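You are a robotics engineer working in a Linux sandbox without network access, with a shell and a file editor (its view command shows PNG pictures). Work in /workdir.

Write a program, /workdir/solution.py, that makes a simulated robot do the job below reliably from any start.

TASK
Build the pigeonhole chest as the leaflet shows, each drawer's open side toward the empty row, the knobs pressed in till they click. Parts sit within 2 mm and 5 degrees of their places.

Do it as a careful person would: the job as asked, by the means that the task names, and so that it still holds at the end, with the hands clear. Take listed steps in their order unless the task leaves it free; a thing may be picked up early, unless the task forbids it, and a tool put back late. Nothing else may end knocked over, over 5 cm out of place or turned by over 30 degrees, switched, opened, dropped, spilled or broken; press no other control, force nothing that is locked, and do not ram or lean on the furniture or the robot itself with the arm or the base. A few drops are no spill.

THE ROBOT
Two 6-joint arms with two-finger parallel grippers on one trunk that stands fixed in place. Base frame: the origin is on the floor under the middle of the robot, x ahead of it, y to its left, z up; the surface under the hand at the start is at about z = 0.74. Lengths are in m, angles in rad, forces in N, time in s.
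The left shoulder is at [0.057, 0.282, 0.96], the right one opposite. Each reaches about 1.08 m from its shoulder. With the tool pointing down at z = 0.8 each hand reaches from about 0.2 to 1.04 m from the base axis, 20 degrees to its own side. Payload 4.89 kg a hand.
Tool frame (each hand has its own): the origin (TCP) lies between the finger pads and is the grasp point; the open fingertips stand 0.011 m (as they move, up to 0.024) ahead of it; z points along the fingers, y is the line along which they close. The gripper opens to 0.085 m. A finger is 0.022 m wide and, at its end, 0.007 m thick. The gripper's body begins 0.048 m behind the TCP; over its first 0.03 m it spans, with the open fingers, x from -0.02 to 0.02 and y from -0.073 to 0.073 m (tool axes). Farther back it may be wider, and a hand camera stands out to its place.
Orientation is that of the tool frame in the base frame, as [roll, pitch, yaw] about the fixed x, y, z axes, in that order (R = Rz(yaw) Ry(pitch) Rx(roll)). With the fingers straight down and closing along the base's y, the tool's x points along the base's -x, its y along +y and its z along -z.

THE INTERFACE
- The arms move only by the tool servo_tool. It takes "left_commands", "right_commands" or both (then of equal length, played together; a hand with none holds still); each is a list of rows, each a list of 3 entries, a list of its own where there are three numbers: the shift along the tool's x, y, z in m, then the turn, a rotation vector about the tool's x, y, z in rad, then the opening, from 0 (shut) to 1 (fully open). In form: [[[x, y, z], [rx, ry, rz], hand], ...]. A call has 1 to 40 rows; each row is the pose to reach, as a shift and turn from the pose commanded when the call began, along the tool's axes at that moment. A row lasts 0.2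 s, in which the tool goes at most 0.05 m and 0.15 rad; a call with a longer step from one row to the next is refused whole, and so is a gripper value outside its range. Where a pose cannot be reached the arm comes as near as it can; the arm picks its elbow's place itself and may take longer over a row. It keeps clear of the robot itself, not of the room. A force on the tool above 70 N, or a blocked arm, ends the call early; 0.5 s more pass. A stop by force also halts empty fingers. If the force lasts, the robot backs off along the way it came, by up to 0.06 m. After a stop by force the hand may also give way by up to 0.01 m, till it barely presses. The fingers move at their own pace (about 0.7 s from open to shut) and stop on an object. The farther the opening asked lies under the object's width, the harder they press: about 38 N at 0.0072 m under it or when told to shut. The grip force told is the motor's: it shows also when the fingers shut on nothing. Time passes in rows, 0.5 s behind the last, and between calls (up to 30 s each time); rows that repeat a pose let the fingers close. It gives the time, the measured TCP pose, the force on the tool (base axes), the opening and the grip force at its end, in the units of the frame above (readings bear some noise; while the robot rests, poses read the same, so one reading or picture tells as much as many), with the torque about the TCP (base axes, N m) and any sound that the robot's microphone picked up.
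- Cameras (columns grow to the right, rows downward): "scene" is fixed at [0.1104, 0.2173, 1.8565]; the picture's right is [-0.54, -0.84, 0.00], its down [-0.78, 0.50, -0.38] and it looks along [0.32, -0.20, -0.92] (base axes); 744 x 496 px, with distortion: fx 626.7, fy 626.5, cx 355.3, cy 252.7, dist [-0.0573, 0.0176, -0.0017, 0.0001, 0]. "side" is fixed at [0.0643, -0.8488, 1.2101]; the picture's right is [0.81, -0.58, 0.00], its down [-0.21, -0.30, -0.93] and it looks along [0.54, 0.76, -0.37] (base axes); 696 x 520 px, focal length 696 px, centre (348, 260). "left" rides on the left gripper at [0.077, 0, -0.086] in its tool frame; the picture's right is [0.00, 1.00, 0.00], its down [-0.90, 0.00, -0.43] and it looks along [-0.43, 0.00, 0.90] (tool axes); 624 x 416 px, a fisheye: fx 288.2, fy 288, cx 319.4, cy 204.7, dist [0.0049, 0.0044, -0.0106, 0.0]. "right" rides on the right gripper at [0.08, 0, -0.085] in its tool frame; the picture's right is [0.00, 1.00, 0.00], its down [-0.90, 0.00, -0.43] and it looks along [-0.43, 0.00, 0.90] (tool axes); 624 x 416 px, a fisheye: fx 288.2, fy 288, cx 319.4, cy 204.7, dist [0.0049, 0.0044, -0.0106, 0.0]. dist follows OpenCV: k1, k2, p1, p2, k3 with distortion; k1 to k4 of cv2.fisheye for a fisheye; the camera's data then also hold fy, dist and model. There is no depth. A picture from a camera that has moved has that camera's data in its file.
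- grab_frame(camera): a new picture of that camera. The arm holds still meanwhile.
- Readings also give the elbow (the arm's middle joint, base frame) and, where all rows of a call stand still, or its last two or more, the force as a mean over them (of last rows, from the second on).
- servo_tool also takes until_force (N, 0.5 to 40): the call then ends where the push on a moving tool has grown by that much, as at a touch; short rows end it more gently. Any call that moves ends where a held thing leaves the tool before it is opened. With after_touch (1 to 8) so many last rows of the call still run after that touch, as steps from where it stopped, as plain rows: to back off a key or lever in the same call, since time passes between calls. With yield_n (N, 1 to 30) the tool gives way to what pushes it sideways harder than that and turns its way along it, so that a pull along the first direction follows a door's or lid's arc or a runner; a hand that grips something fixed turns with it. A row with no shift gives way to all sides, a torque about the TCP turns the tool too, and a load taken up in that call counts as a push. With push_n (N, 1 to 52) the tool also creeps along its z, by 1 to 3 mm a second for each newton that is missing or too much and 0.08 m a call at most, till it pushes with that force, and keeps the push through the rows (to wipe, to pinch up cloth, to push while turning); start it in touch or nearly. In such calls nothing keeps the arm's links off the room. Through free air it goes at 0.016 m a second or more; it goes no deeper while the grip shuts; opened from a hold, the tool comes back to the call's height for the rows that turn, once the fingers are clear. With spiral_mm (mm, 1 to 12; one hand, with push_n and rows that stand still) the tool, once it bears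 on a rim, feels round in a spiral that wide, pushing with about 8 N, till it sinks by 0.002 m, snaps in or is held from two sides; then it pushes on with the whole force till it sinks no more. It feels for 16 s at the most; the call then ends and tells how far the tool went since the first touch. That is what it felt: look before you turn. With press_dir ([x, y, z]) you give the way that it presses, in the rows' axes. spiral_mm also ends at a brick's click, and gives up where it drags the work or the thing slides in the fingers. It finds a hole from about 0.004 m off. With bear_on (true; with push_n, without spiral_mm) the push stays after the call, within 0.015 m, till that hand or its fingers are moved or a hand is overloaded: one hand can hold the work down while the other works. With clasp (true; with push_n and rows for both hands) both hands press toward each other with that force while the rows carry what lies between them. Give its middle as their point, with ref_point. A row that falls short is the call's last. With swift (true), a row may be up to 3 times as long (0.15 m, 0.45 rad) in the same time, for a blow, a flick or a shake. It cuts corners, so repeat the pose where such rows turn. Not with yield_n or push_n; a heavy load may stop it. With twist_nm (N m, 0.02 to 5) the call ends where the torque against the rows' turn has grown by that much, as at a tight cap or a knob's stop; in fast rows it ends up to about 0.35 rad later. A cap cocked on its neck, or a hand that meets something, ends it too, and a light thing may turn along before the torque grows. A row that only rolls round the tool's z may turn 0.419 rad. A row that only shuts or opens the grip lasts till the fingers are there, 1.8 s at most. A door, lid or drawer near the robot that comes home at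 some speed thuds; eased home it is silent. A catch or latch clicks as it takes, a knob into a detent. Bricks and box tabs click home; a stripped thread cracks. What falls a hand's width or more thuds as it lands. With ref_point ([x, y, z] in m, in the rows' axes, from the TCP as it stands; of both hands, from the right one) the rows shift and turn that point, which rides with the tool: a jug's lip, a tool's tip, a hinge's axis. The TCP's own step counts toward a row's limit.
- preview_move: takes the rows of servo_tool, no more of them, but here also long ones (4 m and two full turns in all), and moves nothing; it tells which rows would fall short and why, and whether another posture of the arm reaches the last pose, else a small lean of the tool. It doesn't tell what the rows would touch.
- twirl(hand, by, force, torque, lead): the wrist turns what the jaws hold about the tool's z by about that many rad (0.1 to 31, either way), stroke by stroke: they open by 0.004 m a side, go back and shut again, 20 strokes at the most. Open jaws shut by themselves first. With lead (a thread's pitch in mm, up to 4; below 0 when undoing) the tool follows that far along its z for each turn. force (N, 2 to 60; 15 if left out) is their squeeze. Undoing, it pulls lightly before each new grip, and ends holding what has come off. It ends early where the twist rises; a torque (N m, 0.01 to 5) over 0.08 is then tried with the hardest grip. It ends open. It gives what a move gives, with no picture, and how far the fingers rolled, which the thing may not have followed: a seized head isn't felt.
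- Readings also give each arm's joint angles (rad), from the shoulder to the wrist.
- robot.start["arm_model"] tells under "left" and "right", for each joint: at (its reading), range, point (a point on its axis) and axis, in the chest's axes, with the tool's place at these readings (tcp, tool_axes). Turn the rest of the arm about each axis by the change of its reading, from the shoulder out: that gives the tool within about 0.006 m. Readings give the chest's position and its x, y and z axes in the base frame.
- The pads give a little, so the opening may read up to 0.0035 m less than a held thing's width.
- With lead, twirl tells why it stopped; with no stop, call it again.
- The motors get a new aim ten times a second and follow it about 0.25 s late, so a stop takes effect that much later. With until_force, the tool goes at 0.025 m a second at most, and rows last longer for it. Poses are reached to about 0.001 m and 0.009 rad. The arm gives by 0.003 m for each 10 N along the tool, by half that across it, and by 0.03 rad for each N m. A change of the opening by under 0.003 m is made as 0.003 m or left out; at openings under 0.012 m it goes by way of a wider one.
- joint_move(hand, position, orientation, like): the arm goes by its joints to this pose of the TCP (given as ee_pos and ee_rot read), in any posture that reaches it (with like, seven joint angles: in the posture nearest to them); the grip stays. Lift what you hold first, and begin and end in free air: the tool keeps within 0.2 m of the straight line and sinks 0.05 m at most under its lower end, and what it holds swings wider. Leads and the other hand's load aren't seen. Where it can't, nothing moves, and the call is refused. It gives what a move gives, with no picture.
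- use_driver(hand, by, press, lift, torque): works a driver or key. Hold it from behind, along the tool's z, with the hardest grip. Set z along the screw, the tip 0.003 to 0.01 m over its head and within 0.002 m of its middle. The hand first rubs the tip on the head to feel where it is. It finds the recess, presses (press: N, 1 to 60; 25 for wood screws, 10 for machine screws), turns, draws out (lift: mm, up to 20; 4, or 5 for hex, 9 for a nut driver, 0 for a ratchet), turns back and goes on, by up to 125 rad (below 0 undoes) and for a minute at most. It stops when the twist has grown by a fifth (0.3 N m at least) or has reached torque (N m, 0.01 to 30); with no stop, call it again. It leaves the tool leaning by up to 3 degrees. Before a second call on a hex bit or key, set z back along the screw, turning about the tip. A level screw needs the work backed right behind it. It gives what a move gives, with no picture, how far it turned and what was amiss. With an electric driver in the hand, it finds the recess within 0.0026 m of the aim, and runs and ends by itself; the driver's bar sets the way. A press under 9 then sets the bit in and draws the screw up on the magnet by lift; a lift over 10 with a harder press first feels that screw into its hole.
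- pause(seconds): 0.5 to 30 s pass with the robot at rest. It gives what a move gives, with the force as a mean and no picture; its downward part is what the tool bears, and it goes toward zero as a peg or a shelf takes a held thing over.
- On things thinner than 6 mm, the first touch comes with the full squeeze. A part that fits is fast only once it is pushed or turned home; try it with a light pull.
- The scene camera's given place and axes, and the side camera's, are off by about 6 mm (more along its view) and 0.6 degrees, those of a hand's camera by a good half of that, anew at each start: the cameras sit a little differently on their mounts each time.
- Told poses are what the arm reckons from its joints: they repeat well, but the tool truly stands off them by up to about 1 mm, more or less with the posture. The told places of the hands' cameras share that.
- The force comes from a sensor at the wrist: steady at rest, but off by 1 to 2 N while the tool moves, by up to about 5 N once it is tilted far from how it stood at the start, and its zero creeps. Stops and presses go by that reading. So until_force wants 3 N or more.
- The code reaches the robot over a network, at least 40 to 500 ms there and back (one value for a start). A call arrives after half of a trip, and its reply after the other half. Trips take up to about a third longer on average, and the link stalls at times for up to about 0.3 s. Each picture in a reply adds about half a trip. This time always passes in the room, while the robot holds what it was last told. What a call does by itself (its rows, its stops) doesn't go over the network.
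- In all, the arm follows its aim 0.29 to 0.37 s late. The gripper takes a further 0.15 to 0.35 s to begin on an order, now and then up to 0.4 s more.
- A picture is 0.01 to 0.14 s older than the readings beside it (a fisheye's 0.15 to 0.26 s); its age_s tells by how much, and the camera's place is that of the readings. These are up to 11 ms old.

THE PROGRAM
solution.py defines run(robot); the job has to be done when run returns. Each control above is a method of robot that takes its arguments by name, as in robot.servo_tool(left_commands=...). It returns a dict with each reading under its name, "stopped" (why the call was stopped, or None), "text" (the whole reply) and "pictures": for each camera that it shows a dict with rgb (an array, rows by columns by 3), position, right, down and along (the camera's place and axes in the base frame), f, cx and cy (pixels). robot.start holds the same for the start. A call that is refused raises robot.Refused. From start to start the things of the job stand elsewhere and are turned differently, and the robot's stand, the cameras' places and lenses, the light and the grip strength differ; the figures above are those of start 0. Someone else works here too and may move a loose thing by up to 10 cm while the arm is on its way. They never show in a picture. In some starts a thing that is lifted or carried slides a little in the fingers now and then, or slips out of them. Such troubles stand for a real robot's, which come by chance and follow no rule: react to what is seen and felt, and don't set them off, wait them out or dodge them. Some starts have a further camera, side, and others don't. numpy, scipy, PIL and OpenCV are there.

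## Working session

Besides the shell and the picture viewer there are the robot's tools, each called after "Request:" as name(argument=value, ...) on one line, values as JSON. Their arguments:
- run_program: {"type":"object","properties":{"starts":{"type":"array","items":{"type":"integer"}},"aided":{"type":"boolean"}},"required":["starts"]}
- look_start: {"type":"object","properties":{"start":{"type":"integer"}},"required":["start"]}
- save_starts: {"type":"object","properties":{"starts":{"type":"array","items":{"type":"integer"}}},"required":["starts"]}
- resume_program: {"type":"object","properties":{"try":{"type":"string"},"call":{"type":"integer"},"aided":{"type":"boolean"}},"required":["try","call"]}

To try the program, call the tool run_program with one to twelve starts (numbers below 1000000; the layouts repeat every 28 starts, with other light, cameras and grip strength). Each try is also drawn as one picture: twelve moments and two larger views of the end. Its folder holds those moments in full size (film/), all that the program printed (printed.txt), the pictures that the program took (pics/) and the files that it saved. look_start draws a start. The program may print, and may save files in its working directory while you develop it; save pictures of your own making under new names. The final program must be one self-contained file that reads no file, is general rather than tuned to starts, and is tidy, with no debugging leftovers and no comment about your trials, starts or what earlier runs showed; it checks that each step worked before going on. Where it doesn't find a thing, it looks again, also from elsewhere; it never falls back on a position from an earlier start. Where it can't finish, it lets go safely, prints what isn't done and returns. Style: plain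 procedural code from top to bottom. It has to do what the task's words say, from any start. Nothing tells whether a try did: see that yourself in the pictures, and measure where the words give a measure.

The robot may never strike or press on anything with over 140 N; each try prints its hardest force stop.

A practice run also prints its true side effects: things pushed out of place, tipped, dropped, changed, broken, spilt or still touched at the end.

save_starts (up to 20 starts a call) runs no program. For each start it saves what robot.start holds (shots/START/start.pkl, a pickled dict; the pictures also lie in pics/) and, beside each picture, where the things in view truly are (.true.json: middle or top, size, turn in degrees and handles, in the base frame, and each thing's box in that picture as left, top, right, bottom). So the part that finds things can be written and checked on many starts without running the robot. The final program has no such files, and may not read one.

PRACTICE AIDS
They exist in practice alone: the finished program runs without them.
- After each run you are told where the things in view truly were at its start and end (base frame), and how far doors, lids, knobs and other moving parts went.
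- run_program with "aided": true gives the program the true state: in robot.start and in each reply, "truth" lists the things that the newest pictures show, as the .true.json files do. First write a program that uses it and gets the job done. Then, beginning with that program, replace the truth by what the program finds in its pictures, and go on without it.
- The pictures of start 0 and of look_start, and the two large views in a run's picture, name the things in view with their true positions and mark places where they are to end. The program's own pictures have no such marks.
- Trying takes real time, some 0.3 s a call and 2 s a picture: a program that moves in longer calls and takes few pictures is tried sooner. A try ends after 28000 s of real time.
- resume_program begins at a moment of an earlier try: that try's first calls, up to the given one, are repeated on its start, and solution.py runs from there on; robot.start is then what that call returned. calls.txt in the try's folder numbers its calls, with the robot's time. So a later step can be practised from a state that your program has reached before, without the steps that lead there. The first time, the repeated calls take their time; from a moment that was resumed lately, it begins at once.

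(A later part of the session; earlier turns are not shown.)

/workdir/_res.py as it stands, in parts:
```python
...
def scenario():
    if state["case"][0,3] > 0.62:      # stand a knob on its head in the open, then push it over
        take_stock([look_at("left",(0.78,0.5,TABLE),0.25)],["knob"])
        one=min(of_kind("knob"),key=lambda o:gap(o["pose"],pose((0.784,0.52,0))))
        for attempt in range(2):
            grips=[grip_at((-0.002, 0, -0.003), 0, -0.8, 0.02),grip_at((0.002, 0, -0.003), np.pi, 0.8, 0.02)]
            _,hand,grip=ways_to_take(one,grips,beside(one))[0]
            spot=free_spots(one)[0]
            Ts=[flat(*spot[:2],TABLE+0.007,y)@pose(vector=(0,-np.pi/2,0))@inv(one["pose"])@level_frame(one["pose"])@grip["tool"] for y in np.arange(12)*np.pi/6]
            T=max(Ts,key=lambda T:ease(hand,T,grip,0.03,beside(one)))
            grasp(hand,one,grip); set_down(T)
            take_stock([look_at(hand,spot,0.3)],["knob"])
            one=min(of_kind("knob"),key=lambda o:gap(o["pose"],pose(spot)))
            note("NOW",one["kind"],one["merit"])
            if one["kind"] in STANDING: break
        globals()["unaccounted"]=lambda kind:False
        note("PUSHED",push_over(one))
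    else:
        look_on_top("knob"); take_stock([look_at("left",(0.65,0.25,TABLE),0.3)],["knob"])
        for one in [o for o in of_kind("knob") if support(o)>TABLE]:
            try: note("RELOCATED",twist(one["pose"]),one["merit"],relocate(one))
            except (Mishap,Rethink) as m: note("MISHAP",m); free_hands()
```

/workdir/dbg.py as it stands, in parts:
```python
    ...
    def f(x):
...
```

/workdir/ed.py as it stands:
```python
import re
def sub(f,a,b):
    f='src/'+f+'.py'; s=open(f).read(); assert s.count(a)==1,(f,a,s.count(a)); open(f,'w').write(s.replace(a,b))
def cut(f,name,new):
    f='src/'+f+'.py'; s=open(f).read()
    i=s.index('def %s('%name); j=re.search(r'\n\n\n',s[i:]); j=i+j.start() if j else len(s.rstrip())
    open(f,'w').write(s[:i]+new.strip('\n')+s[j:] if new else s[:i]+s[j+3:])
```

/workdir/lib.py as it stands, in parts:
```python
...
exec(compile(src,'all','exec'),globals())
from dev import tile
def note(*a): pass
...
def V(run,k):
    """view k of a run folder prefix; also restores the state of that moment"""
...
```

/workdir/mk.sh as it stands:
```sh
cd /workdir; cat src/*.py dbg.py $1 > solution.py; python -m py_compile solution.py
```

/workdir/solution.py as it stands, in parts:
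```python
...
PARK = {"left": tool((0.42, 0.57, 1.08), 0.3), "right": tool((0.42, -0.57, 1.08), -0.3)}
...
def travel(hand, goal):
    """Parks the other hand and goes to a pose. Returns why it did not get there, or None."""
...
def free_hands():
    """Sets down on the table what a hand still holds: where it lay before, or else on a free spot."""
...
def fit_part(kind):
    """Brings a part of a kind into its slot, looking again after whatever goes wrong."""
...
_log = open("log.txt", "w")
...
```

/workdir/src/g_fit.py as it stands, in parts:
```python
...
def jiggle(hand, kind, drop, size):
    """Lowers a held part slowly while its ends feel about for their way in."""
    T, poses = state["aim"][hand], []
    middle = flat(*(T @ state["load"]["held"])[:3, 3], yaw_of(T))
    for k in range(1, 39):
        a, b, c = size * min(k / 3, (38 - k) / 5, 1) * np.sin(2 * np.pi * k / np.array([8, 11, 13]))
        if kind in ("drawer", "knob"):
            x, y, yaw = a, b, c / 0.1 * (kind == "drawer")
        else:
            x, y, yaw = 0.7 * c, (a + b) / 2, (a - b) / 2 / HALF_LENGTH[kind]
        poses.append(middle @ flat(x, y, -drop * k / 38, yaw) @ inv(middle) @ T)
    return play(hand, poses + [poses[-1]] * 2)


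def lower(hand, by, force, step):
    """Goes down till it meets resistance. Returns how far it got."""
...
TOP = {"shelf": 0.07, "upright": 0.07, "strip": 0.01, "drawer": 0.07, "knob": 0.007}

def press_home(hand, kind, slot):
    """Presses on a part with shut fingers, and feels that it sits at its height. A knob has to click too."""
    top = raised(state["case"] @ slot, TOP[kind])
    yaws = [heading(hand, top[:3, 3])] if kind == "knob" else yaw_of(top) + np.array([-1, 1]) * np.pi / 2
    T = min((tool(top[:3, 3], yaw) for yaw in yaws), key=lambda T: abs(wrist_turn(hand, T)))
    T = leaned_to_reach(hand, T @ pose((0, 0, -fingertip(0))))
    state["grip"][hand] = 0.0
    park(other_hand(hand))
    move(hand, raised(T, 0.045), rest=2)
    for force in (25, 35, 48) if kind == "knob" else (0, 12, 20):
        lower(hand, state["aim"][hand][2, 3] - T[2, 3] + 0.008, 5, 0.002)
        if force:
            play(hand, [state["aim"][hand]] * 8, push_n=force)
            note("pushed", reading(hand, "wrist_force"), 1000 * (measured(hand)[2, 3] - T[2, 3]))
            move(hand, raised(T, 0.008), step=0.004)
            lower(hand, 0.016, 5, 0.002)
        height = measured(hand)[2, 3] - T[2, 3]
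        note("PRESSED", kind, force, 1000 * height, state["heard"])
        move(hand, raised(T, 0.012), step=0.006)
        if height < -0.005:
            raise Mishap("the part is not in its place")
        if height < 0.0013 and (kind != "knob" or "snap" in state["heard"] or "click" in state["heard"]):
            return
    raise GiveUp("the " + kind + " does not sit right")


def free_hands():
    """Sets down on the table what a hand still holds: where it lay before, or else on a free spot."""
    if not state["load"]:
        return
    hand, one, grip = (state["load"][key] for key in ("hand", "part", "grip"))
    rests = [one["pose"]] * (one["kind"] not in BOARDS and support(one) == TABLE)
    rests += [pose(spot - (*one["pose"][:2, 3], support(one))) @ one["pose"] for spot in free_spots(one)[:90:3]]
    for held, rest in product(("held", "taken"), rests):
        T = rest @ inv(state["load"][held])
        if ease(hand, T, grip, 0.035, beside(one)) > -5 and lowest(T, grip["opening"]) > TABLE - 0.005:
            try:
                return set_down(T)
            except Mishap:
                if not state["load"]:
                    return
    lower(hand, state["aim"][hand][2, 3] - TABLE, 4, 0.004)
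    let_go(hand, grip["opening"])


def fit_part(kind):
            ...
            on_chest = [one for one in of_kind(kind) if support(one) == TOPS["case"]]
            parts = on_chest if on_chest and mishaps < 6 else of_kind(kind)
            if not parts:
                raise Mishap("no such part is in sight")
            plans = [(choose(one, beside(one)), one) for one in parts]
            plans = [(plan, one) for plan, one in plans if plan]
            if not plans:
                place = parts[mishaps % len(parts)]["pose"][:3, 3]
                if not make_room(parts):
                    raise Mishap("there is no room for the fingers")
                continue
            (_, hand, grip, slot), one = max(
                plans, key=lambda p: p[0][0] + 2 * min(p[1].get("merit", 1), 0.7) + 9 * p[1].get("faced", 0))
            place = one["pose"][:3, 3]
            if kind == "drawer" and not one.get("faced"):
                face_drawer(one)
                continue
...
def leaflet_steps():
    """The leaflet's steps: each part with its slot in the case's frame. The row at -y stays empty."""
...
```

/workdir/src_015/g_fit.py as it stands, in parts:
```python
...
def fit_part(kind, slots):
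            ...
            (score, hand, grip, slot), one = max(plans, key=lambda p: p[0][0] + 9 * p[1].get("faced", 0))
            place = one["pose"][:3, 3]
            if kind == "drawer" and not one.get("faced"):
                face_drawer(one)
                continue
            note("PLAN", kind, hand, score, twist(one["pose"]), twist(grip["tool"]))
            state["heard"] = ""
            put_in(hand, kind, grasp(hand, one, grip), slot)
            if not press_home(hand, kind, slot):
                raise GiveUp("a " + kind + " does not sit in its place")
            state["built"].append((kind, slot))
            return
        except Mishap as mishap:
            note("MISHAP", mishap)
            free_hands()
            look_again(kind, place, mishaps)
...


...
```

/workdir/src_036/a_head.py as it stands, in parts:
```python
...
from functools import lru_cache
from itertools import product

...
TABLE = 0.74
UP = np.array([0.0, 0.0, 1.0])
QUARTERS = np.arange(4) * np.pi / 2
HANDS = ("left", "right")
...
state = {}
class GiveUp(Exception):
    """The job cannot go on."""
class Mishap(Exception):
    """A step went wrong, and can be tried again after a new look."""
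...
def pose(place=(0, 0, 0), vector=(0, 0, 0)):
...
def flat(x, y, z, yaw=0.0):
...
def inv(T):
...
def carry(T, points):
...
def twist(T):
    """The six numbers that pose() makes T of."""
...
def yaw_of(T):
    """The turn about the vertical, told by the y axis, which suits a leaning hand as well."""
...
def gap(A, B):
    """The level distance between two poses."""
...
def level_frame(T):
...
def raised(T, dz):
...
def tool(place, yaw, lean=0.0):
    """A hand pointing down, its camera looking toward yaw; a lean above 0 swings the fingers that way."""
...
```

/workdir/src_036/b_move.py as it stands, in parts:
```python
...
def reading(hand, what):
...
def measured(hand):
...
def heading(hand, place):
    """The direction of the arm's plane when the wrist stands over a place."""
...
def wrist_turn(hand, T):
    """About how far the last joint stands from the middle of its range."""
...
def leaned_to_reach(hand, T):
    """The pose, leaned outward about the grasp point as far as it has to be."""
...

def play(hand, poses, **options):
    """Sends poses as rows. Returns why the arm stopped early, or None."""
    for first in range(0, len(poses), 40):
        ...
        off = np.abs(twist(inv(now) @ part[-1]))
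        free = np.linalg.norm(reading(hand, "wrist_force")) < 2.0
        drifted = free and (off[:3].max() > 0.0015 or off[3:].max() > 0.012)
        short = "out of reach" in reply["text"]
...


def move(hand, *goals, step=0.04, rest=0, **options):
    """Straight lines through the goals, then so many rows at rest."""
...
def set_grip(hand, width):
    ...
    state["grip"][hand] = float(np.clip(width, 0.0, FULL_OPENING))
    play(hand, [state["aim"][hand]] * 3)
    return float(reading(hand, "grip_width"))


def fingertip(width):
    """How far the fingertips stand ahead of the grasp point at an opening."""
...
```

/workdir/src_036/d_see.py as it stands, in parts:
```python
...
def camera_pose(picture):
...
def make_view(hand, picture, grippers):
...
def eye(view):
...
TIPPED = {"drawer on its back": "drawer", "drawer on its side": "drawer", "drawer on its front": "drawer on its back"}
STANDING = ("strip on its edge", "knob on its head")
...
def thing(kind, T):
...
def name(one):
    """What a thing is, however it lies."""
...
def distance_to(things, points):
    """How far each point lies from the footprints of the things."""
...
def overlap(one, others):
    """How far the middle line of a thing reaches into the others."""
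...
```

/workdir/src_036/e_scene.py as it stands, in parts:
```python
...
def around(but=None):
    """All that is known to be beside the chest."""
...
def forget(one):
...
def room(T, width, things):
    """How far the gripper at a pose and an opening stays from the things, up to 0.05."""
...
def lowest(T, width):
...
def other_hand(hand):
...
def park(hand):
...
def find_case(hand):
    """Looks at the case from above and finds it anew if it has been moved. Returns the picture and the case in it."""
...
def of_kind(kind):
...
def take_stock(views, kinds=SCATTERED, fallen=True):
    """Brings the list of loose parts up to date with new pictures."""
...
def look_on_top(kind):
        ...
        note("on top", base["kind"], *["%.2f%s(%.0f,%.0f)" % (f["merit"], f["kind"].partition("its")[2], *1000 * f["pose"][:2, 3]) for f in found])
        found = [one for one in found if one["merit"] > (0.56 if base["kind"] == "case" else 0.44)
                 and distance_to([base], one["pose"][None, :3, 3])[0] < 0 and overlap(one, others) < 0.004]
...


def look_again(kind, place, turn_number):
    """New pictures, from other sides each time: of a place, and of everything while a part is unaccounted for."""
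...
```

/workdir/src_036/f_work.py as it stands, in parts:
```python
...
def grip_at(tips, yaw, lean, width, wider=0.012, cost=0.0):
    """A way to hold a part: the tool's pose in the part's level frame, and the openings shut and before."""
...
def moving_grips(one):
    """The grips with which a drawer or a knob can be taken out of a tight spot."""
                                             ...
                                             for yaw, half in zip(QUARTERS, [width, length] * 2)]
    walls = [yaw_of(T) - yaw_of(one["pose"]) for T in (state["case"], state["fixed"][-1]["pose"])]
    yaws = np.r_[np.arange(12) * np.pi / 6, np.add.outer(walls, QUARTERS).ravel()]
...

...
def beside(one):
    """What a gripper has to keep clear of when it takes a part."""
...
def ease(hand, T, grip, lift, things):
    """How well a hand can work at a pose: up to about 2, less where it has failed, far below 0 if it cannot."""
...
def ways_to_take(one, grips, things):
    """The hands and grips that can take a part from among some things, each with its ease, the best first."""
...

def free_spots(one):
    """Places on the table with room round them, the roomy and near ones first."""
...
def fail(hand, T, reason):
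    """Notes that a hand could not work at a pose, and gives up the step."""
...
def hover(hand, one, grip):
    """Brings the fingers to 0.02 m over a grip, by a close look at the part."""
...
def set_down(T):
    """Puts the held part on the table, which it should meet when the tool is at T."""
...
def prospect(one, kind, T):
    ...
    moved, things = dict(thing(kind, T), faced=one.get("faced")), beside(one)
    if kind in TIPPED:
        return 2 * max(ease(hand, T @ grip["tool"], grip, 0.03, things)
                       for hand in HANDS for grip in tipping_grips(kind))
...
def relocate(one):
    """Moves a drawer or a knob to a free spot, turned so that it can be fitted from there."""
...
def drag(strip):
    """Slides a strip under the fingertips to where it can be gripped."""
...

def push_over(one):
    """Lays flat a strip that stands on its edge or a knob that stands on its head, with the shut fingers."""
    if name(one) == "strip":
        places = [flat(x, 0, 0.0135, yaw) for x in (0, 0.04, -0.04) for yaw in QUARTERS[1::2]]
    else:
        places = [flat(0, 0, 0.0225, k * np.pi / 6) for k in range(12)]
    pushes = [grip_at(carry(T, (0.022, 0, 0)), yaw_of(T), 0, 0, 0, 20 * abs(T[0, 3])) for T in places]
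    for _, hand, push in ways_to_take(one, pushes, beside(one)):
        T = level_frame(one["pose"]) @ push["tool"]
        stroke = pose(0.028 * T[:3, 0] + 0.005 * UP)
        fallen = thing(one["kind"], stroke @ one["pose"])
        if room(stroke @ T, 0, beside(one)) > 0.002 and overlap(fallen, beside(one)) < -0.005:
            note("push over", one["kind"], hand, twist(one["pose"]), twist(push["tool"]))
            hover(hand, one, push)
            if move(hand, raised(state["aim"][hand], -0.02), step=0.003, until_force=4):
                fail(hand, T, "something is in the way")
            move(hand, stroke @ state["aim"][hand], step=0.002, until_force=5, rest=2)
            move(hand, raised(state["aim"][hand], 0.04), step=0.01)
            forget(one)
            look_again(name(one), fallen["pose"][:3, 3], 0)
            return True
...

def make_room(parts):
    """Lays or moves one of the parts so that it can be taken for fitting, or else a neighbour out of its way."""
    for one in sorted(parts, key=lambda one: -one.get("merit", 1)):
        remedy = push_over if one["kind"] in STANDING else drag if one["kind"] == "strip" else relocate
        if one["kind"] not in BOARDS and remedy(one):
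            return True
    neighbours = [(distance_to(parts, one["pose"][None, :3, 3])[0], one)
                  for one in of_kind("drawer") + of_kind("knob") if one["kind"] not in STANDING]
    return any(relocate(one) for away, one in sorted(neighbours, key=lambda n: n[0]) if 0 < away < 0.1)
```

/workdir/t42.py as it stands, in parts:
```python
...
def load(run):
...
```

```bash
cd /workdir && cat > p3.py <<'EOF'
from ed import *
sub('b_move','''def play(hand, poses, **options):
    """Sends poses as rows. Returns why the arm stopped early, or None."""''','''def play(hand, poses, touching=False, **options):
    """Sends poses as rows. Returns why the arm stopped early, or None. An arm that touches may stand off its aim."""''')
sub('b_move','''        free = np.linalg.norm(reading(hand, "wrist_force")) < 2.0
        drifted = free and (''','''        drifted = not touching and (''')
sub('b_move','''    play(hand, [state["aim"][hand]] * 3)''','''    play(hand, [state["aim"][hand]] * 3, touching=True)''')
sub('g_fit','''    return play(hand, poses + [poses[-1]] * 2)''','''    return play(hand, poses + [poses[-1]] * 2, touching=True)''')
cut('g_fit','press_home','''
def press_home(hand, kind, slot):
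    """Presses on a part with shut fingers till it sits at its height; a knob has to click too. False if none is felt."""
    top = raised(state["case"] @ slot, TOP[kind])
    yaws = [heading(hand, top[:3, 3])] if kind == "knob" else yaw_of(top) + np.array([-1, 1]) * np.pi / 2
    T = min((tool(top[:3, 3], yaw) for yaw in yaws), key=lambda T: abs(wrist_turn(hand, T)))
    T = leaned_to_reach(hand, T @ pose((0, 0, -fingertip(0))))
    state["grip"][hand] = 0.0
    park(other_hand(hand))
    for height in (0.045, 0.03):
        move(hand, raised(T, height), rest=2)
    for force in (25, 35, 48) if kind == "knob" else (0, 12, 20):
        lower(hand, state["aim"][hand][2, 3] - T[2, 3] + 0.008, 5, 0.002)
        if force and measured(hand)[2, 3] - T[2, 3] > -0.005:
            play(hand, [state["aim"][hand]] * 8, push_n=force)
            note("pushed", reading(hand, "wrist_force"), 1000 * (measured(hand)[2, 3] - T[2, 3]))
            move(hand, raised(T, 0.008), step=0.004)
            lower(hand, 0.016, 5, 0.002)
        height = measured(hand)[2, 3] - T[2, 3]
        note("PRESSED", kind, force, 1000 * height, state["heard"], 1000 * gap(measured(hand), T))
        move(hand, raised(T, 0.012), step=0.006)
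        if height < -0.005:
            return False
        if height < 0.0013 and (kind != "knob" or "snap" in state["heard"] or "click" in state["heard"]):
            return True
    raise GiveUp("the " + kind + " does not sit right")
''')
sub('g_fit','''            press_home(hand, kind, slot)
            state["built"]''','''            if not press_home(hand, kind, slot):
                find_case(hand)
                if not press_home(hand, kind, slot):
                    raise Mishap("the part is not in its place")
            state["built"]''')
sub('g_fit','''    for held, rest in product(("held", "taken"), rests):
        T = rest @ inv(state["load"][held])
        if ease(hand, T, grip, 0.035, beside(one)) > -5 and lowest(T, grip["opening"]) > TABLE - 0.005:
            try:
                return set_down(T)
            except Mishap:
                if not state["load"]:
                    return
''','''    poses = [rest @ inv(state["load"][held]) for held, rest in product(("held", "taken"), rests)]
    for T in islice((T for T in poses if ease(hand, T, grip, 0.035, beside(one)) > -5
                     and lowest(T, grip["opening"]) > TABLE - 0.005), 2):
        try:
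            return set_down(T)
        except Mishap:
            if not state["load"]:
                return
''')
sub('a_head','from itertools import product','from itertools import islice, product')
sub('f_work','''    walls = [yaw_of(T)''','''    if one["kind"] in STANDING:
        return [grip_at((0, 0, height + 0.011 * abs(lean)), k * np.pi / 6, lean, width, 0.009, abs(lean) + 30 * height)
                for k in range(12) for lean in (0, 0.3, -0.3) for height, width in ((0.003, 0.02), (0.016, 0.014))]
    walls = [yaw_of(T)''')
sub('f_work','''    if kind in TIPPED:
        return 2 * max(''','''    if kind in STANDING:
        return 3.0 * bool(toppling(moved, things))
    if kind in TIPPED:
        return 2 * max(''')
cut('f_work','push_over','''
def push_over(one):
    """Lays flat a strip that stands on its edge or a knob that stands on its head, with the shut fingers."""
    plan = toppling(one, beside(one))
    if not plan:
        return False
    hand, push, stroke = plan
    note("push over", one["kind"], hand, twist(one["pose"]), twist(push["tool"]))
    hover(hand, one, push)
    T = raised(state["aim"][hand], -0.02)
    if move(hand, T, step=0.003, until_force=4):
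        fail(hand, T, "something is in the way")
    move(hand, stroke @ state["aim"][hand], step=0.002, until_force=5, rest=2)
    move(hand, raised(state["aim"][hand], 0.04), step=0.01)
    forget(one)
    look_again(name(one), (stroke @ one["pose"])[:3, 3], 0)
    if any(other["kind"] in STANDING and gap(other["pose"], one["pose"]) < 0.04 for other in of_kind(name(one))):
        fail(hand, T, "the part did not tip over")
    return True
''')
sub('f_work','''def free_spots(one):''','''def toppling(one, things):
    """The hand, the pose of its shut fingers and the stroke that lay a standing strip or knob flat, or None."""
    if name(one) == "strip":
        places = [flat(x, 0, 0.0135, yaw) for x in (0, 0.04, -0.04) for yaw in QUARTERS[1::2]]
    else:
        places = [flat(0, 0, 0.0225, k * np.pi / 6) for k in range(12)]
    pushes = [grip_at(carry(T, (0.022, 0, 0)), yaw_of(T), 0, 0, 0, 20 * abs(T[0, 3])) for T in places]
    for _, hand, push in ways_to_take(one, pushes, things):
        T = level_frame(one["pose"]) @ push["tool"]
        stroke = pose(0.028 * T[:3, 0] + 0.005 * UP)
        if room(stroke @ T, 0, things) > 0.002 and overlap(thing(one["kind"], stroke @ one["pose"]), things) < -0.005:
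            return hand, push, stroke
    return None


def free_spots(one):''')
cut('f_work','make_room','''
def make_room(parts):
    """Lays or moves one of the parts so that it can be taken for fitting, or else a neighbour out of its way."""
    for one in sorted(parts, key=lambda one: -one.get("merit", 1)):
        if one["kind"] in STANDING and push_over(one):
            return True
        if (one["kind"] == "strip" and drag(one)) or (name(one) in ("drawer", "knob") and relocate(one)):
            return True
    neighbours = [(distance_to(parts, one["pose"][None, :3, 3])[0], one)
                  for one in of_kind("drawer") + of_kind("knob")]
    return any(relocate(one) for away, one in sorted(neighbours, key=lambda n: n[0]) if 0 < away < 0.1)
''')
sub('e_scene','''        found = [one for one in found if one["merit"] > (0.56''','''        holes = [state["case"] @ slots[0] for wanted, slots in state["to do"] if wanted == "knob"]
        found = [one for one in found    # a knob in its hole looks like one on its head
                 if one["kind"] not in STANDING or all(gap(one["pose"], hole) > 0.01 for hole in holes)]
        found = [one for one in found if one["merit"] > (0.56''')
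EOF
python p3.py && sh mk.sh && cat > replay.py <<'EOF'
"""offline survey of a run made with the final build, from its saved pictures"""
from lib import *
import json
def pictures(run):
    fs=sorted([f for f in glob.glob(f'runs/{run}/pics/*.json') if not f.split('/')[-1].startswith('000')],key=lambda f:int(f.split('/')[-1].split('_')[0]))
    return fs
def load_pic(f):
    d=json.load(open(f)); d['rgb']=cv2.imread(f[:-5]+'.png')[...,::-1].copy(); return d
def view_of(f,opening=0.085):
    hand=f.split('_')[-1][:-5]; p=load_pic(f)
    return make_view(hand,p,{hand:(camera_pose(p)@inv(state['mount'][hand]),opening)})
def offline_survey(run):
    import lib
    old=V('035_start167',0); mount=dict(state['mount'])
    state.update(built=[],fixed=[],loose=[],failed=[],load=None,heard='',mount=mount,mount_error={h:np.eye(4) for h in HANDS})
    it=iter(pictures(run)); keep=lib.look_at
    lib.look_at=lambda *a,**k: view_of(next(it))
    src_survey(); lib.look_at=keep
    if np.sin(yaw_of(state["case"])) > 0: state["case"] = state["case"] @ flat(0, 0, 0, np.pi)
    state['to do']=leaflet_steps()
def advance(n):
    for _ in range(n):
        kind,slots=state['to do'].pop(0); state['built'].append((kind,slots[0]))
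        for one in of_kind(kind)[:1]: forget(one)
EOF
sed -i 's/^from dev import tile/src_survey=survey\nfrom dev import tile/' lib.py
cat > t46.py <<'EOF'
from replay import *
offline_survey('038_start195'); advance(17)
print(twist(state['case']),[(o['kind'],np.round(o['pose'][:2,3],3)) for o in around()])
state['loose']=[]
fs=pictures('038_start195')
take_stock([view_of(fs[k],0) for k in (173,174)],['knob'])
one=of_kind('knob')[0]; print(one['kind'],one['merit'],twist(one['pose']))
print(toppling(one,beside(one)))
t=time.time(); w=ways_to_take(one,moving_grips(one),beside(one)); print(time.time()-t,[(round(a,2),h,g['width']) for a,h,g in w[:6]])
pickle.dump({k:v for k,v in state.items() if k not in('robot','read')},open('st195.pkl','wb'))
EOF
python t46.py
```

```text
[ 0.61694061 -0.00370657  0.74       -0.         -0.         -1.59525399] [('easel', array([0.792, 0.009])), ('block', array([0.51 , 0.271])), ('rack', array([0.67 , 0.272])), ('knob', array([0.716, 0.421]))]
knob on its head 0.8839285714285714 [ 7.92743147e-01  2.34695489e-01  7.39986403e-01  8.54640420e-05
  3.07112171e-05 -9.99982560e-02]
None
0.6457085609436035 []
```

```bash
cd /workdir && cat > p4.py <<'EOF'
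from ed import *
sub('f_work','''        return [grip_at((0, 0, height + 0.011 * abs(lean)), k * np.pi / 6, lean, width, 0.009, abs(lean) + 30 * height)
                for k in range(12) for lean in (0, 0.3, -0.3) for height, width in ((0.003, 0.02), (0.016, 0.014))]
''','''        return [grip_at(carry(flat(0, 0, height + 0.008 * abs(lean), yaw), (aside, 0, 0)), yaw, lean, width, 0.009,
                        abs(lean) + 30 * height + 40 * abs(aside))
                for yaw, lean, aside in product(np.arange(12) * np.pi / 6, (0, 0.3, -0.3, 0.6, -0.6), (0, 0.005, -0.005))
                for height, width in ((0.003, 0.02), (0.016, 0.014))]
''')
EOF
python p4.py; cat > t47.py <<'EOF'
from lib import *
state.update(pickle.load(open('st195.pkl','rb')))
one=of_kind('knob')[0]
t=time.time(); w=ways_to_take(one,moving_grips(one),beside(one)); print(time.time()-t,len(w))
for a,h,g in w[:8]: print(round(a,2),h,g['width'],np.round(g['tool'][:3,3],4),np.round(g['tool'][:3,2],2),round(yaw_of(g['tool']),2),room(level_frame(one['pose'])@g['tool'],g['opening'],beside(one)))
EOF
python t47.py; grep -n grab_frame runs/038_start195/calls.txt | sed -n '173p'
```

```text
3.37471079826355 20
1.0 left 0.02 [-0.0025  0.0043  0.0273] [ 0. -0. -1.] -1.05 0.0037867931159267787
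0.88 left 0.02 [0.     0.0122 0.0286] [-0.   -0.3  -0.96] 1.57 0.005208785598477289
0.84 left 0.02 [0.     0.0122 0.0286] [-0.   -0.3  -0.96] -1.57 0.005208785598477317
0.79 left 0.014 [-0.0025  0.0043  0.0404] [ 0. -0. -1.] -1.05 0.005044045318243078
0.75 left 0.02 [0.     0.0187 0.0278] [-0.   -0.56 -0.83] 1.57 0.00676868848150447
0.69 left 0.02 [-0.0061  0.0105  0.0286] [ 0.15 -0.26 -0.96] -1.05 0.0028395839891439505
0.68 left 0.02 [0.     0.0187 0.0278] [-0.   -0.56 -0.83] -1.57 0.00676868848150447
0.57 left 0.02 [-0.0061  0.0105  0.0286] [ 0.15 -0.26 -0.96] 2.09 0.002839583989143802
582:582 1566.6 s grab_frame
```

```bash
cd /workdir && cat > t48.py <<'EOF'
from replay import *
offline_survey('038_start188'); advance(12)
pickle.dump({k:v for k,v in state.items() if k not in('robot','read')},open('st188.pkl','wb'))
print(twist(state['case']),state['to do'][0][1][0][:3,3])
EOF
python t48.py; cat > rs3.py <<'EOF'
"""python rs3.py STATE.pkl 'code' : a solution.py that resumes with a stored state"""
import sys,os
open('_res.py','w').write('''
def build():
    robot=state["robot"]; state.update(_pk.loads(%r)); state.update(robot=robot,load=None)
    state["aim"] = {hand: measured(hand) for hand in HANDS}
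    state["grip"] = {hand: float(reading(hand,"grip_width")) for hand in HANDS}
%s
    while state["to do"]:
        fit_part(state["to do"][0][0])
        state["to do"].pop(0)
def run(robot):
    state.update(robot=robot, read=robot.pause(seconds=0.5), heard="")
    try:
        try:
            build(); note("DONE")
        except (GiveUp, robot.Refused) as reason:
            note("GIVEUP", reason); free_hands()
        travel("left", PARK["left"])
    except Exception:
        note("CRASH"); _tb.print_exc(file=_log); _log.flush(); print("CRASH")
    finally:
        _pk.dump(_views, open("views.pkl", "wb"))
''' % (open(sys.argv[1],'rb').read(), '\n'.join('    '+l for l in sys.argv[2].split('\n'))))
os.system('sh mk.sh _res.py')
EOF
python rs3.py st195.pkl 'look_again("knob",None,0)'
```

```text
[ 0.65920582 -0.05511028  0.74        0.          0.         -1.55477774] [0.062 0.056 0.091]
```

Request:
resume_program(try="runs/038_start195", call=582)

```text
start 195: the program ran to its end; ended at 2022 s after 114 calls; force stops 0; side effects: none; picture: runs/042_start195/film.png
truly, at the start (base frame, m): pigeonhole case middle [0.617, -0.004, 0.782], turned -92.0 degrees; slotted shelf middle [0.61, 0.27, 0.781], turned -90.0 degrees; slotted shelf middle [0.65, 0.27, 0.781], turned -90.0 degrees; slotted upright middle [0.69, 0.27, 0.781], turned -90.0 degrees; slotted upright middle [0.73, 0.27, 0.781], turned -90.0 degrees; small drawer middle [0.609, -0.216, 0.775], turned 41.0 degrees; small drawer middle [0.46, -0.11, 0.775], turned 113.0 degrees; small drawer middle [0.703, -0.167, 0.775], turned -156.0 degrees; small drawer middle [0.887, -0.359, 0.775], turned 32.0 degrees; small drawer middle [0.629, -0.372, 0.775], turned 10.0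 degrees; small drawer middle [0.782, -0.466, 0.775], turned -167.0 degrees; edge strip middle [0.435, 0.055, 0.745], turned 91.0 degrees; edge strip middle [0.5, -0.357, 0.745], turned 75.0 degrees; maple knob middle [0.571, 0.288, 0.75], turned -119.0 degrees; maple knob middle [0.439, 0.342, 0.75], turned 65.0 degrees; maple knob middle [0.488, 0.046, 0.75], turned -65.0 degrees
truly, at the end (base frame, m): pigeonhole case middle [0.617, -0.004, 0.782], turned -92.0 degrees; slotted shelf middle [0.645, -0.005, 0.781], turned -92.0 degrees; slotted shelf middle [0.589, -0.004, 0.781], turned -92.0 degrees; slotted upright middle [0.616, -0.036, 0.781], turned -1.0 degrees; slotted upright middle [0.618, 0.027, 0.781], turned -2.0 degrees; small drawer middle [0.674, -0.007, 0.781], turned -92.0 degrees; small drawer middle [0.675, 0.056, 0.781], turned -92.0 degrees; small drawer middle [0.616, -0.066, 0.781], turned -92.0 degrees; small drawer middle [0.617, -0.004, 0.781], turned -92.0 degrees; small drawer middle [0.671, -0.068, 0.781], turned -91.0 degrees; small drawer middle [0.619, 0.058, 0.781], turned -92.0 degrees; edge strip middle [0.708, -0.007, 0.821], turned 88.0 degrees; edge strip middle [0.527, -0.002, 0.821], turned 89.0 degrees; maple knob middle [0.617, -0.004, 0.823], turned 168.0 degrees; maple knob middle [0.674, -0.007, 0.823], turned 132.0 degrees; maple knob middle [0.671, -0.068, 0.823], turned -111.0 degrees
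```

```bash
cd /workdir && cut -c1-170 $(ls -d runs/*_start195 | tail -1)/log.txt | grep -v ' case \|in hand'; python rs3.py st188.pkl 'kind,slots=state["to do"].pop(0)
state["case"]=pose((-0.016,-0.005,0))@state["case"]
ok=press_home("left",kind,slots[0]); note("first",ok)
if not ok:
    find_case("left"); note("second",press_home("left",kind,slots[0]))
state["built"].append((kind,slots[0]))
take_stock(overview("right") + overview("left"), ["knob"])'
```

```text
1577 v0 stock knob 1 0.88 head(793,235)
1577 v0 relocate knob on its head left [0.79 0.23 0.74 0.00 0.00 -0.10] [-0.00 0.00 0.03 1.57 2.72 -0.00] [0.87 0.36 0.74 0.00 0.00 0.00]
1606 v1 hover knob on its head 0.6216 0.8757 1 [0.4 0.7 -0.0 -0.1 -0.1 -0.0]
1614 v1 closed 0.02 21.8 [-0.70 -0.90 1.50]
1631 v2 stock knob 1 0.86 head(870,360)
1631 v2 push over knob on its head left [0.87 0.36 0.74 -0.00 -0.00 -0.10] [0.02 0.00 0.05 0.00 3.14 0.00]
1637 v3 hover knob on its head 0.5217 0.8217 1 [-0.1 0.1 -0.0 0.1 -0.1 -0.0]
1663 v6 stock knob 1 0.77(863,361)
1663 v6 relocate knob left [0.86 0.36 0.75 -0.00 0.00 2.96] [0.00 -0.00 0.02 -3.14 0.00 0.00] [0.87 0.36 0.75 -0.00 -0.00 -1.57]
1697 v7 hover knob 0.1611 0.5823 1 [-0.0 0.3 0.1 0.0 -0.9 -64.4]
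1697 v7 RETHINK
1697 v7 push over knob on its head left [0.86 0.36 0.74 0.00 -0.00 -0.10] [0.02 0.00 0.05 0.00 3.14 0.00]
1700 v8 hover knob on its head 0.2392 0.6273 1 [2.6 0.3 0.0 -0.0 -0.1 0.0]
1727 v11 stock knob 1 0.71(864,361)
1727 v11 relocate knob left [0.86 0.36 0.75 0.00 -0.00 2.98] [0.00 -0.00 0.02 -3.14 0.00 0.00] [0.87 0.36 0.75 -0.00 -0.00 -1.57]
1761 v12 hover knob 0.1315 0.5691 1 [0.6 -0.1 0.5 -4.1 265.9 -30.6]
1761 v12 RETHINK
1761 v12 push over knob on its head left [0.86 0.36 0.74 -0.00 -0.00 -0.10] [0.02 0.00 0.05 0.00 3.14 0.00]
1764 v13 hover knob on its head 0.1548 0.5943 1 [2.4 -0.3 0.0 0.0 -0.1 0.0]
1764 v13 RETHINK
1764 v13 relocate knob left [0.86 0.36 0.75 -0.00 -0.00 -3.06] [0.00 -0.00 0.02 -3.14 0.00 0.00] [0.87 0.36 0.75 -0.00 -0.00 -1.57]
1771 v14 hover knob 0.1141 0.5603 1 [0.2 -0.1 0.1 0.0 1.1 -25.6]
1771 v14 RETHINK
1771 v14 push over knob on its head left [0.86 0.36 0.74 0.00 -0.00 -0.10] [0.02 0.00 0.05 0.00 3.14 0.00]
1774 v15 hover knob on its head 0.2763 0.6569 1 [3.1 -0.3 0.0 0.0 -0.1 0.0]
1800 v18 stock knob 1 0.75(864,361)
1800 v18 relocate knob left [0.86 0.36 0.75 -0.00 -0.00 -2.97] [0.00 -0.00 0.02 -3.14 0.00 0.00] [0.87 0.36 0.75 -0.00 -0.00 -1.57]
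1834 v19 hover knob 0.2258 0.5492 1 [0.00 -0.00 0.00 0.00 -0.00 0.34]
1834 v19 RETHINK
1834 v19 push over knob on its head left [0.86 0.36 0.74 -0.00 -0.00 -0.10] [0.02 0.00 0.05 0.00 3.14 0.00]
1838 v20 hover knob on its head 0.1786 0.6066 1 [3.7 -0.4 0.0 -0.0 -0.1 -0.0]
1838 v20 RETHINK
1838 v20 relocate knob left [0.86 0.36 0.75 0.00 -0.00 2.87] [0.00 -0.00 0.02 -3.14 0.00 0.00] [0.87 0.36 0.75 -0.00 -0.00 -1.57]
1845 v21 hover knob 0.1487 0.5878 1 [0.7 -0.0 0.1 -0.0 0.9 35.1]
1845 v21 RETHINK
1845 v21 push over knob on its head left [0.86 0.36 0.74 -0.00 -0.00 -0.10] [0.02 0.00 0.05 0.00 3.14 0.00]
1848 v22 hover knob on its head 0.25 0.6434 1 [2.3 0.1 0.0 0.0 -0.1 0.0]
1874 v25 stock knob 1 0.73(863,361)
1874 v25 relocate knob left [0.86 0.36 0.75 0.00 -0.00 2.97] [0.00 -0.00 0.02 -3.14 0.00 0.00] [0.87 0.36 0.75 -0.00 -0.00 -1.57]
1909 v26 hover knob 0.1102 0.5667 1 [-0.1 0.4 0.7 -18.1 265.9 -134.5]
1909 v26 RETHINK
1909 v26 push over knob on its head left [0.86 0.36 0.74 -0.00 -0.00 -0.10] [0.02 0.00 0.05 0.00 3.14 0.00]
1912 v27 hover knob on its head 0.2408 0.6386 1 [3.0 -0.2 0.0 0.0 -0.1 -0.0]
1912 v27 RETHINK
1912 v27 relocate knob left [0.86 0.36 0.75 0.00 -0.00 -3.11] [0.00 -0.00 0.02 -3.14 0.00 0.00] [0.87 0.36 0.75 -0.00 -0.00 -1.57]
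1919 v28 hover knob 0.1514 0.598 1 [-1.2 -0.2 -0.1 -0.0 -1.1 -12.1]
1919 v28 RETHINK
1919 v28 push over knob on its head left [0.86 0.36 0.74 0.00 -0.00 -0.10] [0.02 0.00 0.05 0.00 3.14 0.00]
1922 v29 hover knob on its head 0.2262 0.6311 1 [2.5 0.0 0.0 0.0 -0.1 0.0]
1922 v29 RETHINK
1922 v29 relocate knob left [0.86 0.36 0.75 0.00 -0.00 2.85] [0.00 -0.00 0.02 -3.14 0.00 0.00] [0.87 0.36 0.75 -0.00 -0.00 -1.57]
1930 v30 hover knob 0.134 0.5803 1 [0.8 -0.2 0.1 -0.0 0.9 47.0]
1930 v30 RETHINK
1930 v30 push over knob on its head left [0.86 0.36 0.74 0.00 -0.00 -0.10] [0.02 0.00 0.05 0.00 3.14 0.00]
1933 v31 hover knob on its head 0.2285 0.6219 1 [3.4 0.0 0.0 -0.0 -0.1 -0.0]
1933 v31 RETHINK
1933 v31 relocate knob left [0.86 0.36 0.75 0.00 -0.00 2.90] [0.00 -0.00 0.02 -3.14 0.00 0.00] [0.87 0.36 0.75 -0.00 -0.00 -1.57]
1940 v32 hover knob 0.1197 0.5842 1 [-0.8 0.2 0.9 -3.0 266.6 -21.6]
1940 v32 RETHINK
1940 v32 push over knob on its head left [0.86 0.36 0.74 0.00 -0.00 -0.10] [0.02 0.00 0.05 0.00 3.14 0.00]
1943 v33 hover knob on its head 0.2682 0.642 1 [2.7 -0.1 0.0 -0.0 -0.1 -0.0]
1943 v33 RETHINK
1943 v33 relocate knob left [0.86 0.36 0.75 0.00 -0.00 2.96] [0.00 -0.00 0.02 -3.14 0.00 0.00] [0.87 0.36 0.75 -0.00 -0.00 -1.57]
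1950 v34 hover knob 0.1148 0.5574 1 [0.4 0.1 0.0 -0.1 1.3 -86.7]
1950 v34 RETHINK
1950 v34 push over knob on its head left [0.86 0.36 0.74 -0.00 -0.00 -0.10] [0.02 0.00 0.05 0.00 3.14 0.00]
1953 v35 hover knob on its head 0.25 0.6434 1 [2.9 -0.4 0.0 0.0 -0.1 0.0]
1979 v38 stock knob 1 0.79(864,361) 0.35(1021,205)
1979 v38 relocate knob left [0.86 0.36 0.75 0.00 0.00 3.00] [0.00 -0.00 0.02 -3.14 0.00 0.00] [0.87 0.36 0.75 -0.00 -0.00 -1.57]
2014 v39 hover knob 0.2113 0.5736 1 [2.2 0.5 0.2 14.2 267.3 105.8]
2014 v39 RETHINK
2014 v39 push over knob on its head left [0.86 0.36 0.74 0.00 -0.00 -0.10] [0.02 0.00 0.05 0.00 3.14 0.00]
2017 v40 hover knob on its head 0.2529 0.6448 1 [2.8 -0.1 0.0 0.0 -0.1 0.0]
2017 v40 RETHINK
2017 v40 GIVEUP the next knob could not be fitted
```

Request:
resume_program(try="runs/038_start188", call=415)

```text
start 188: the program ran to its end; ended at 1699 s after 260 calls; force stops 0; side effects: none; picture: runs/043_start188/film.png
truly, at the start (base frame, m): pigeonhole case middle [0.66, -0.055, 0.782], turned -89.0 degrees; slotted shelf middle [0.66, 0.22, 0.781], turned -90.0 degrees; slotted shelf middle [0.7, 0.22, 0.781], turned -90.0 degrees; slotted upright middle [0.74, 0.22, 0.781], turned -90.0 degrees; slotted upright middle [0.78, 0.22, 0.781], turned -90.0 degrees; small drawer middle [0.666, -0.318, 0.775], turned -14.0 degrees; small drawer middle [0.796, -0.227, 0.775], turned -84.0 degrees; small drawer middle [0.56, -0.247, 0.775], turned 73.0 degrees; small drawer middle [0.824, -0.454, 0.775], turned 153.0 degrees; small drawer middle [0.879, -0.34, 0.775], turned 53.0 degrees; small drawer middle [0.668, -0.418, 0.775], turned 42.0 degrees; edge strip middle [0.504, -0.018, 0.745], turned -104.0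 degrees; edge strip middle [0.518, -0.415, 0.745], turned -64.0 degrees; maple knob middle [0.829, 0.313, 0.75], turned 94.0 degrees; maple knob middle [0.686, 0.36, 0.75], turned -52.0 degrees; maple knob middle [0.586, 0.093, 0.75], turned 89.0 degrees
truly, at the end (base frame, m): pigeonhole case middle [0.66, -0.055, 0.782], turned -89.0 degrees; slotted shelf middle [0.687, -0.054, 0.781], turned -89.0 degrees; slotted shelf middle [0.631, -0.055, 0.781], turned -89.0 degrees; slotted upright middle [0.66, -0.086, 0.781], turned 1.0 degrees; slotted upright middle [0.659, -0.024, 0.781], turned 1.0 degrees; small drawer middle [0.659, -0.055, 0.781], turned -89.0 degrees; small drawer middle [0.717, -0.115, 0.781], turned -89.0 degrees; small drawer middle [0.714, 0.009, 0.781], turned -89.0 degrees; small drawer middle [0.66, -0.117, 0.781], turned -89.0 degrees; small drawer middle [0.658, 0.007, 0.781], turned -89.0 degrees; small drawer middle [0.715, -0.054, 0.781], turned -89.0 degrees; edge strip middle [0.57, -0.057, 0.821], turned -89.0 degrees; edge strip middle [0.75, -0.053, 0.821], turned 91.0 degrees; maple knob middle [0.715, -0.054, 0.823], turned 170.0 degrees; maple knob middle [0.717, -0.115, 0.823], turned 138.0 degrees; maple knob middle [0.658, 0.007, 0.823], turned 155.0 degrees
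```

```bash
cd /workdir && cut -c1-150 $(ls -d runs/*_start188 | tail -1)/log.txt | grep -v ' case \|in hand\| off \|closed\|hover'
```

```text
1023 v-1 SOUND ['heard: snap']
1025 v-1 pushed [-5.60 -5.10 22.40] -6.763
1028 v-1 PRESSED knob 25 -3.163  snap 1.338
1029 v-1 first True
1067 v7 stock knob 5 1.00(829,307) 0.96(514,386) 0.95(765,92) 0.89(629,149) 0.73(586,84)
1067 v7 relocate knob left [0.83 0.31 0.75 -0.00 0.00 1.64] [0.00 -0.00 0.02 -3.14 0.00 0.00] [0.90 0.33 0.75 -0.00 -0.00 -1.57]
1122 v9 stock knob 5 0.96(514,386) 0.95(765,92) 0.89(629,149) 0.86(906,329) 0.73(586,84)
1122 v9 PLAN knob left [0.91 0.33 0.75 0.00 0.00 -1.58] [-0.01 0.00 0.02 2.85 -0.00 1.32]
1204 v19 OFF knob [0.1 -0.1 0.6 -4.5 -9.3 4.0] 0.6613
1206 v19 down knob 0.6272 [-3.00 -0.50 3.30]
1224 v19 SOUND ['heard: snap']
1226 v19 pushed [-6.00 1.00 24.60] -1.863
1228 v19 PRESSED knob 25 -1.263  snap 0.715
1230 v19 relocate knob left [0.51 0.39 0.75 0.00 0.00 -0.38] [0.00 0.00 0.02 0.00 3.14 0.00] [0.54 0.42 0.75 -0.00 -0.00 -2.09]
1268 v21 stock knob 4 0.95(765,92) 0.94(535,423) 0.89(629,149) 0.73(586,84)
1268 v21 PLAN knob left [0.53 0.42 0.75 0.26 0.18 -1.91] [-0.01 0.00 0.02 2.85 -0.00 1.32]
1314 v30 OFF knob [-0.2 -0.1 0.6 -16.4 10.8 1.1] 0.5413
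1316 v30 down knob 1.441 [-3.30 -0.60 2.60]
1334 v30 SOUND ['heard: snap']
1336 v30 pushed [-6.70 0.70 24.30] -1.763
1339 v30 PRESSED knob 25 -1.363  snap 0.5698
1340 v30 relocate knob left [0.76 0.09 0.75 -0.00 0.00 2.89] [0.01 -0.00 0.02 -2.22 2.22 0.00] [0.90 0.33 0.75 -0.00 -0.00 -1.57]
1378 v32 stock knob 3 0.89(629,149) 0.86(898,330) 0.73(586,84)
1378 v32 PLAN knob left [0.90 0.33 0.75 0.00 0.00 -1.60] [-0.01 0.00 0.02 2.85 -0.00 1.32]
1426 v41 OFF knob [-0.6 0.2 1.0 -1.3 10.5 -0.6] 0.7642
1428 v41 down knob 2.196 [-2.50 -0.10 4.50]
1446 v41 SOUND ['heard: snap']
1448 v41 pushed [-5.40 2.40 24.90] -1.563
1451 v41 PRESSED knob 25 -1.263  snap 0.7896
1452 v41 relocate knob left [0.63 0.15 0.75 0.00 0.00 -2.79] [0.00 -0.00 0.02 -3.14 0.00 0.00] [0.66 0.39 0.75 -0.00 -0.00 -2.09]
1490 v43 stock knob 2 0.73(586,84) 0.71(654,392)
1490 v43 PLAN knob left [0.65 0.39 0.75 0.00 0.00 -2.09] [-0.01 0.00 0.02 2.85 -0.00 1.32]
1534 v50 OFF knob [-0.7 -0.6 1.3 -4.4 9.1 -1.3] 0.6287
1536 v50 down knob 1.297 [-2.80 -0.20 3.40]
1554 v50 SOUND ['heard: snap']
1556 v50 pushed [-4.00 1.60 23.70] -1.863
1559 v50 PRESSED knob 25 -1.563  snap 0.4072
1560 v50 relocate knob left [0.59 0.08 0.75 0.00 -0.00 1.56] [0.00 -0.00 0.02 -3.14 0.00 0.00] [0.66 0.39 0.75 -0.00 -0.00 -2.09]
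1604 v52 stock knob 1 0.84(663,388)
1604 v52 PLAN knob left [0.66 0.39 0.75 0.00 0.00 -2.09] [-0.01 0.00 0.02 2.85 -0.00 1.32]
1650 v61 OFF knob [-0.9 0.1 7.9 -1.7 44.5 -8.3] 0.647
1667 v67 OFF knob [0.0 0.5 1.1 0.5 2.5 -2.0] 0.6191
1669 v67 down knob 1.999 [-3.30 -0.60 4.50]
1688 v67 SOUND ['heard: snap']
1690 v67 pushed [-4.80 1.20 24.50] -1.563
1692 v67 PRESSED knob 25 -1.463  snap 0.5552
1694 v67 DONE
```

```bash
cd /workdir && cat t27.py; python t27.py 042_start195 0.865,0.36,0.752 0.035 2 3 4 5 6 7 8 9 10 11 12 13
```

```text
from lib import *
run=sys.argv[1]; c=np.array(list(map(float,sys.argv[2].split(',')))); r=float(sys.argv[3]); ims=[]
for k in map(int,sys.argv[4:]):
    v=V(run,k); p=carry(inv(eye(v)),c[None]); uv=pixels(v,p)[0]; s=int(r/np.linalg.norm(p)*v['f'])
    im=cv2.getRectSubPix(v['rgb'][...,::-1].copy(),(2*s,2*s),tuple(map(float,uv))); im=cv2.resize(im,(380,380),interpolation=cv2.INTER_CUBIC)
    cv2.putText(im,str(k),(5,20),0,0.7,(0,255,255),2); ims.append(im)
cv2.imwrite('v/a.png',tile(ims,4))
```

View /workdir/v/a.png

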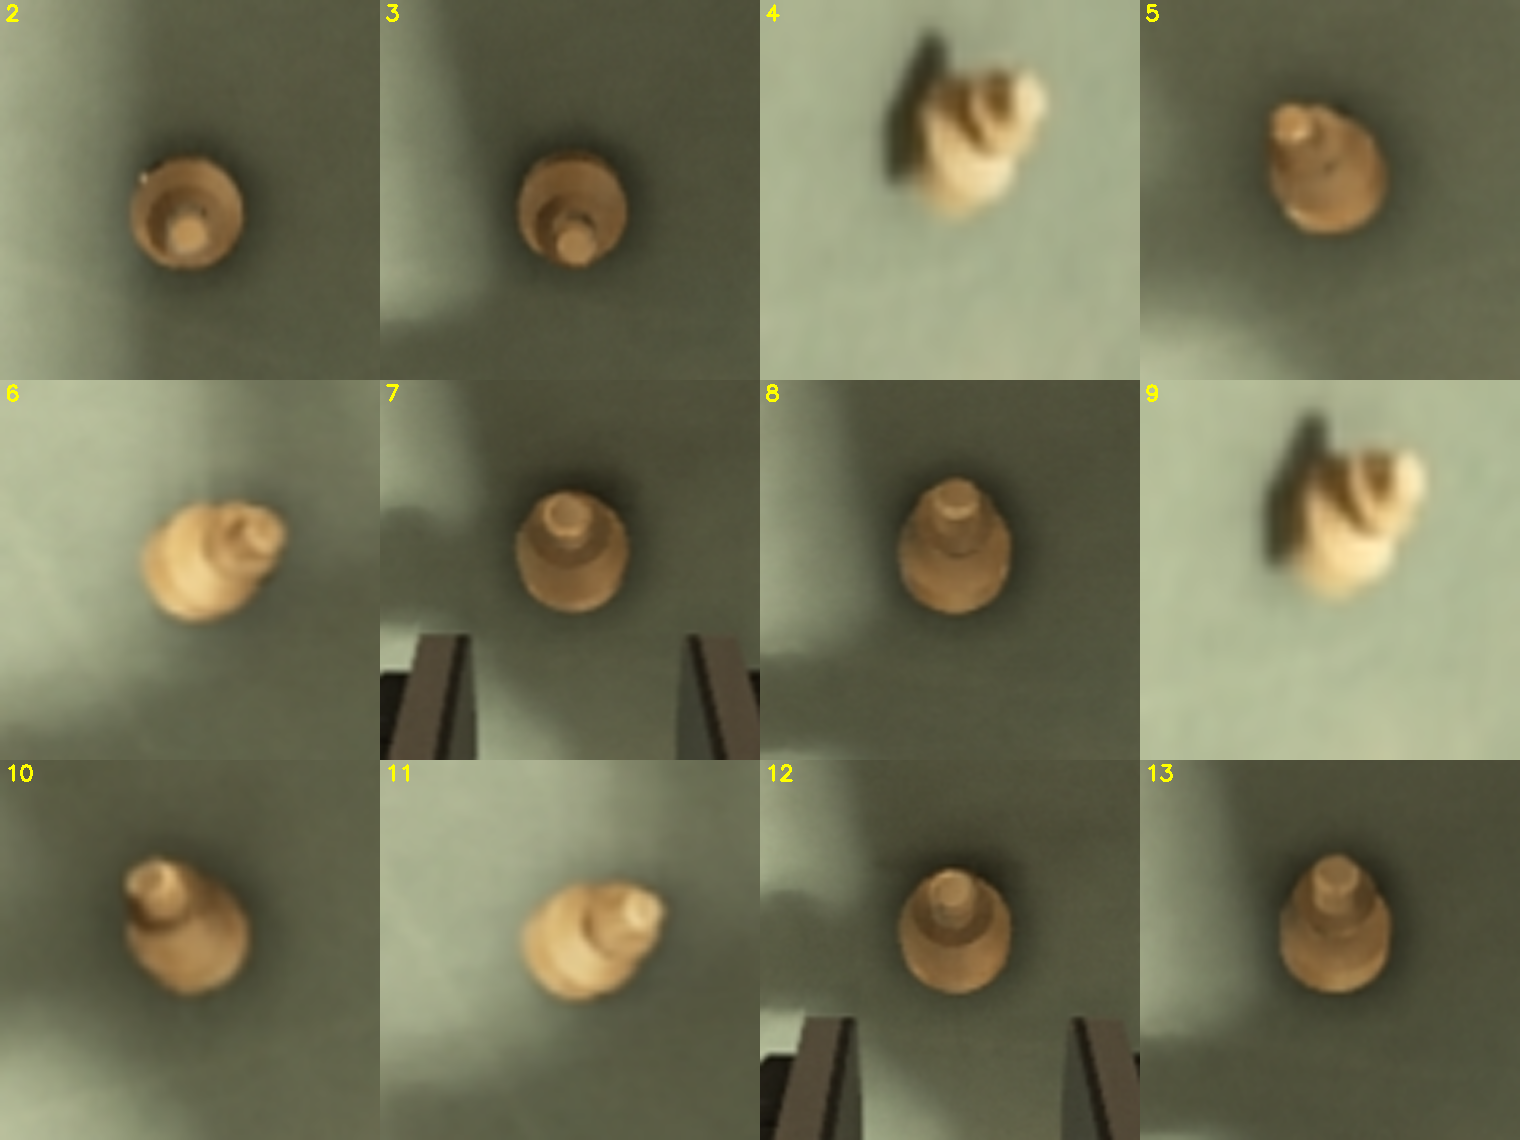

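```bash
cd /workdir && cat > p5.py <<'EOF'
from ed import *
sub('f_work','''        stroke = pose(0.028 * T[:3, 0] + 0.005 * UP)
''','''        stroke = pose(0.028 * T[:3, 0] + 0.005 * UP if name(one) == "strip" else 0.044 * T[:3, 0])
''')
EOF
python p5.py; python rs3.py st195.pkl 'look_again("knob",None,0)'
```

```text
(no output)
```

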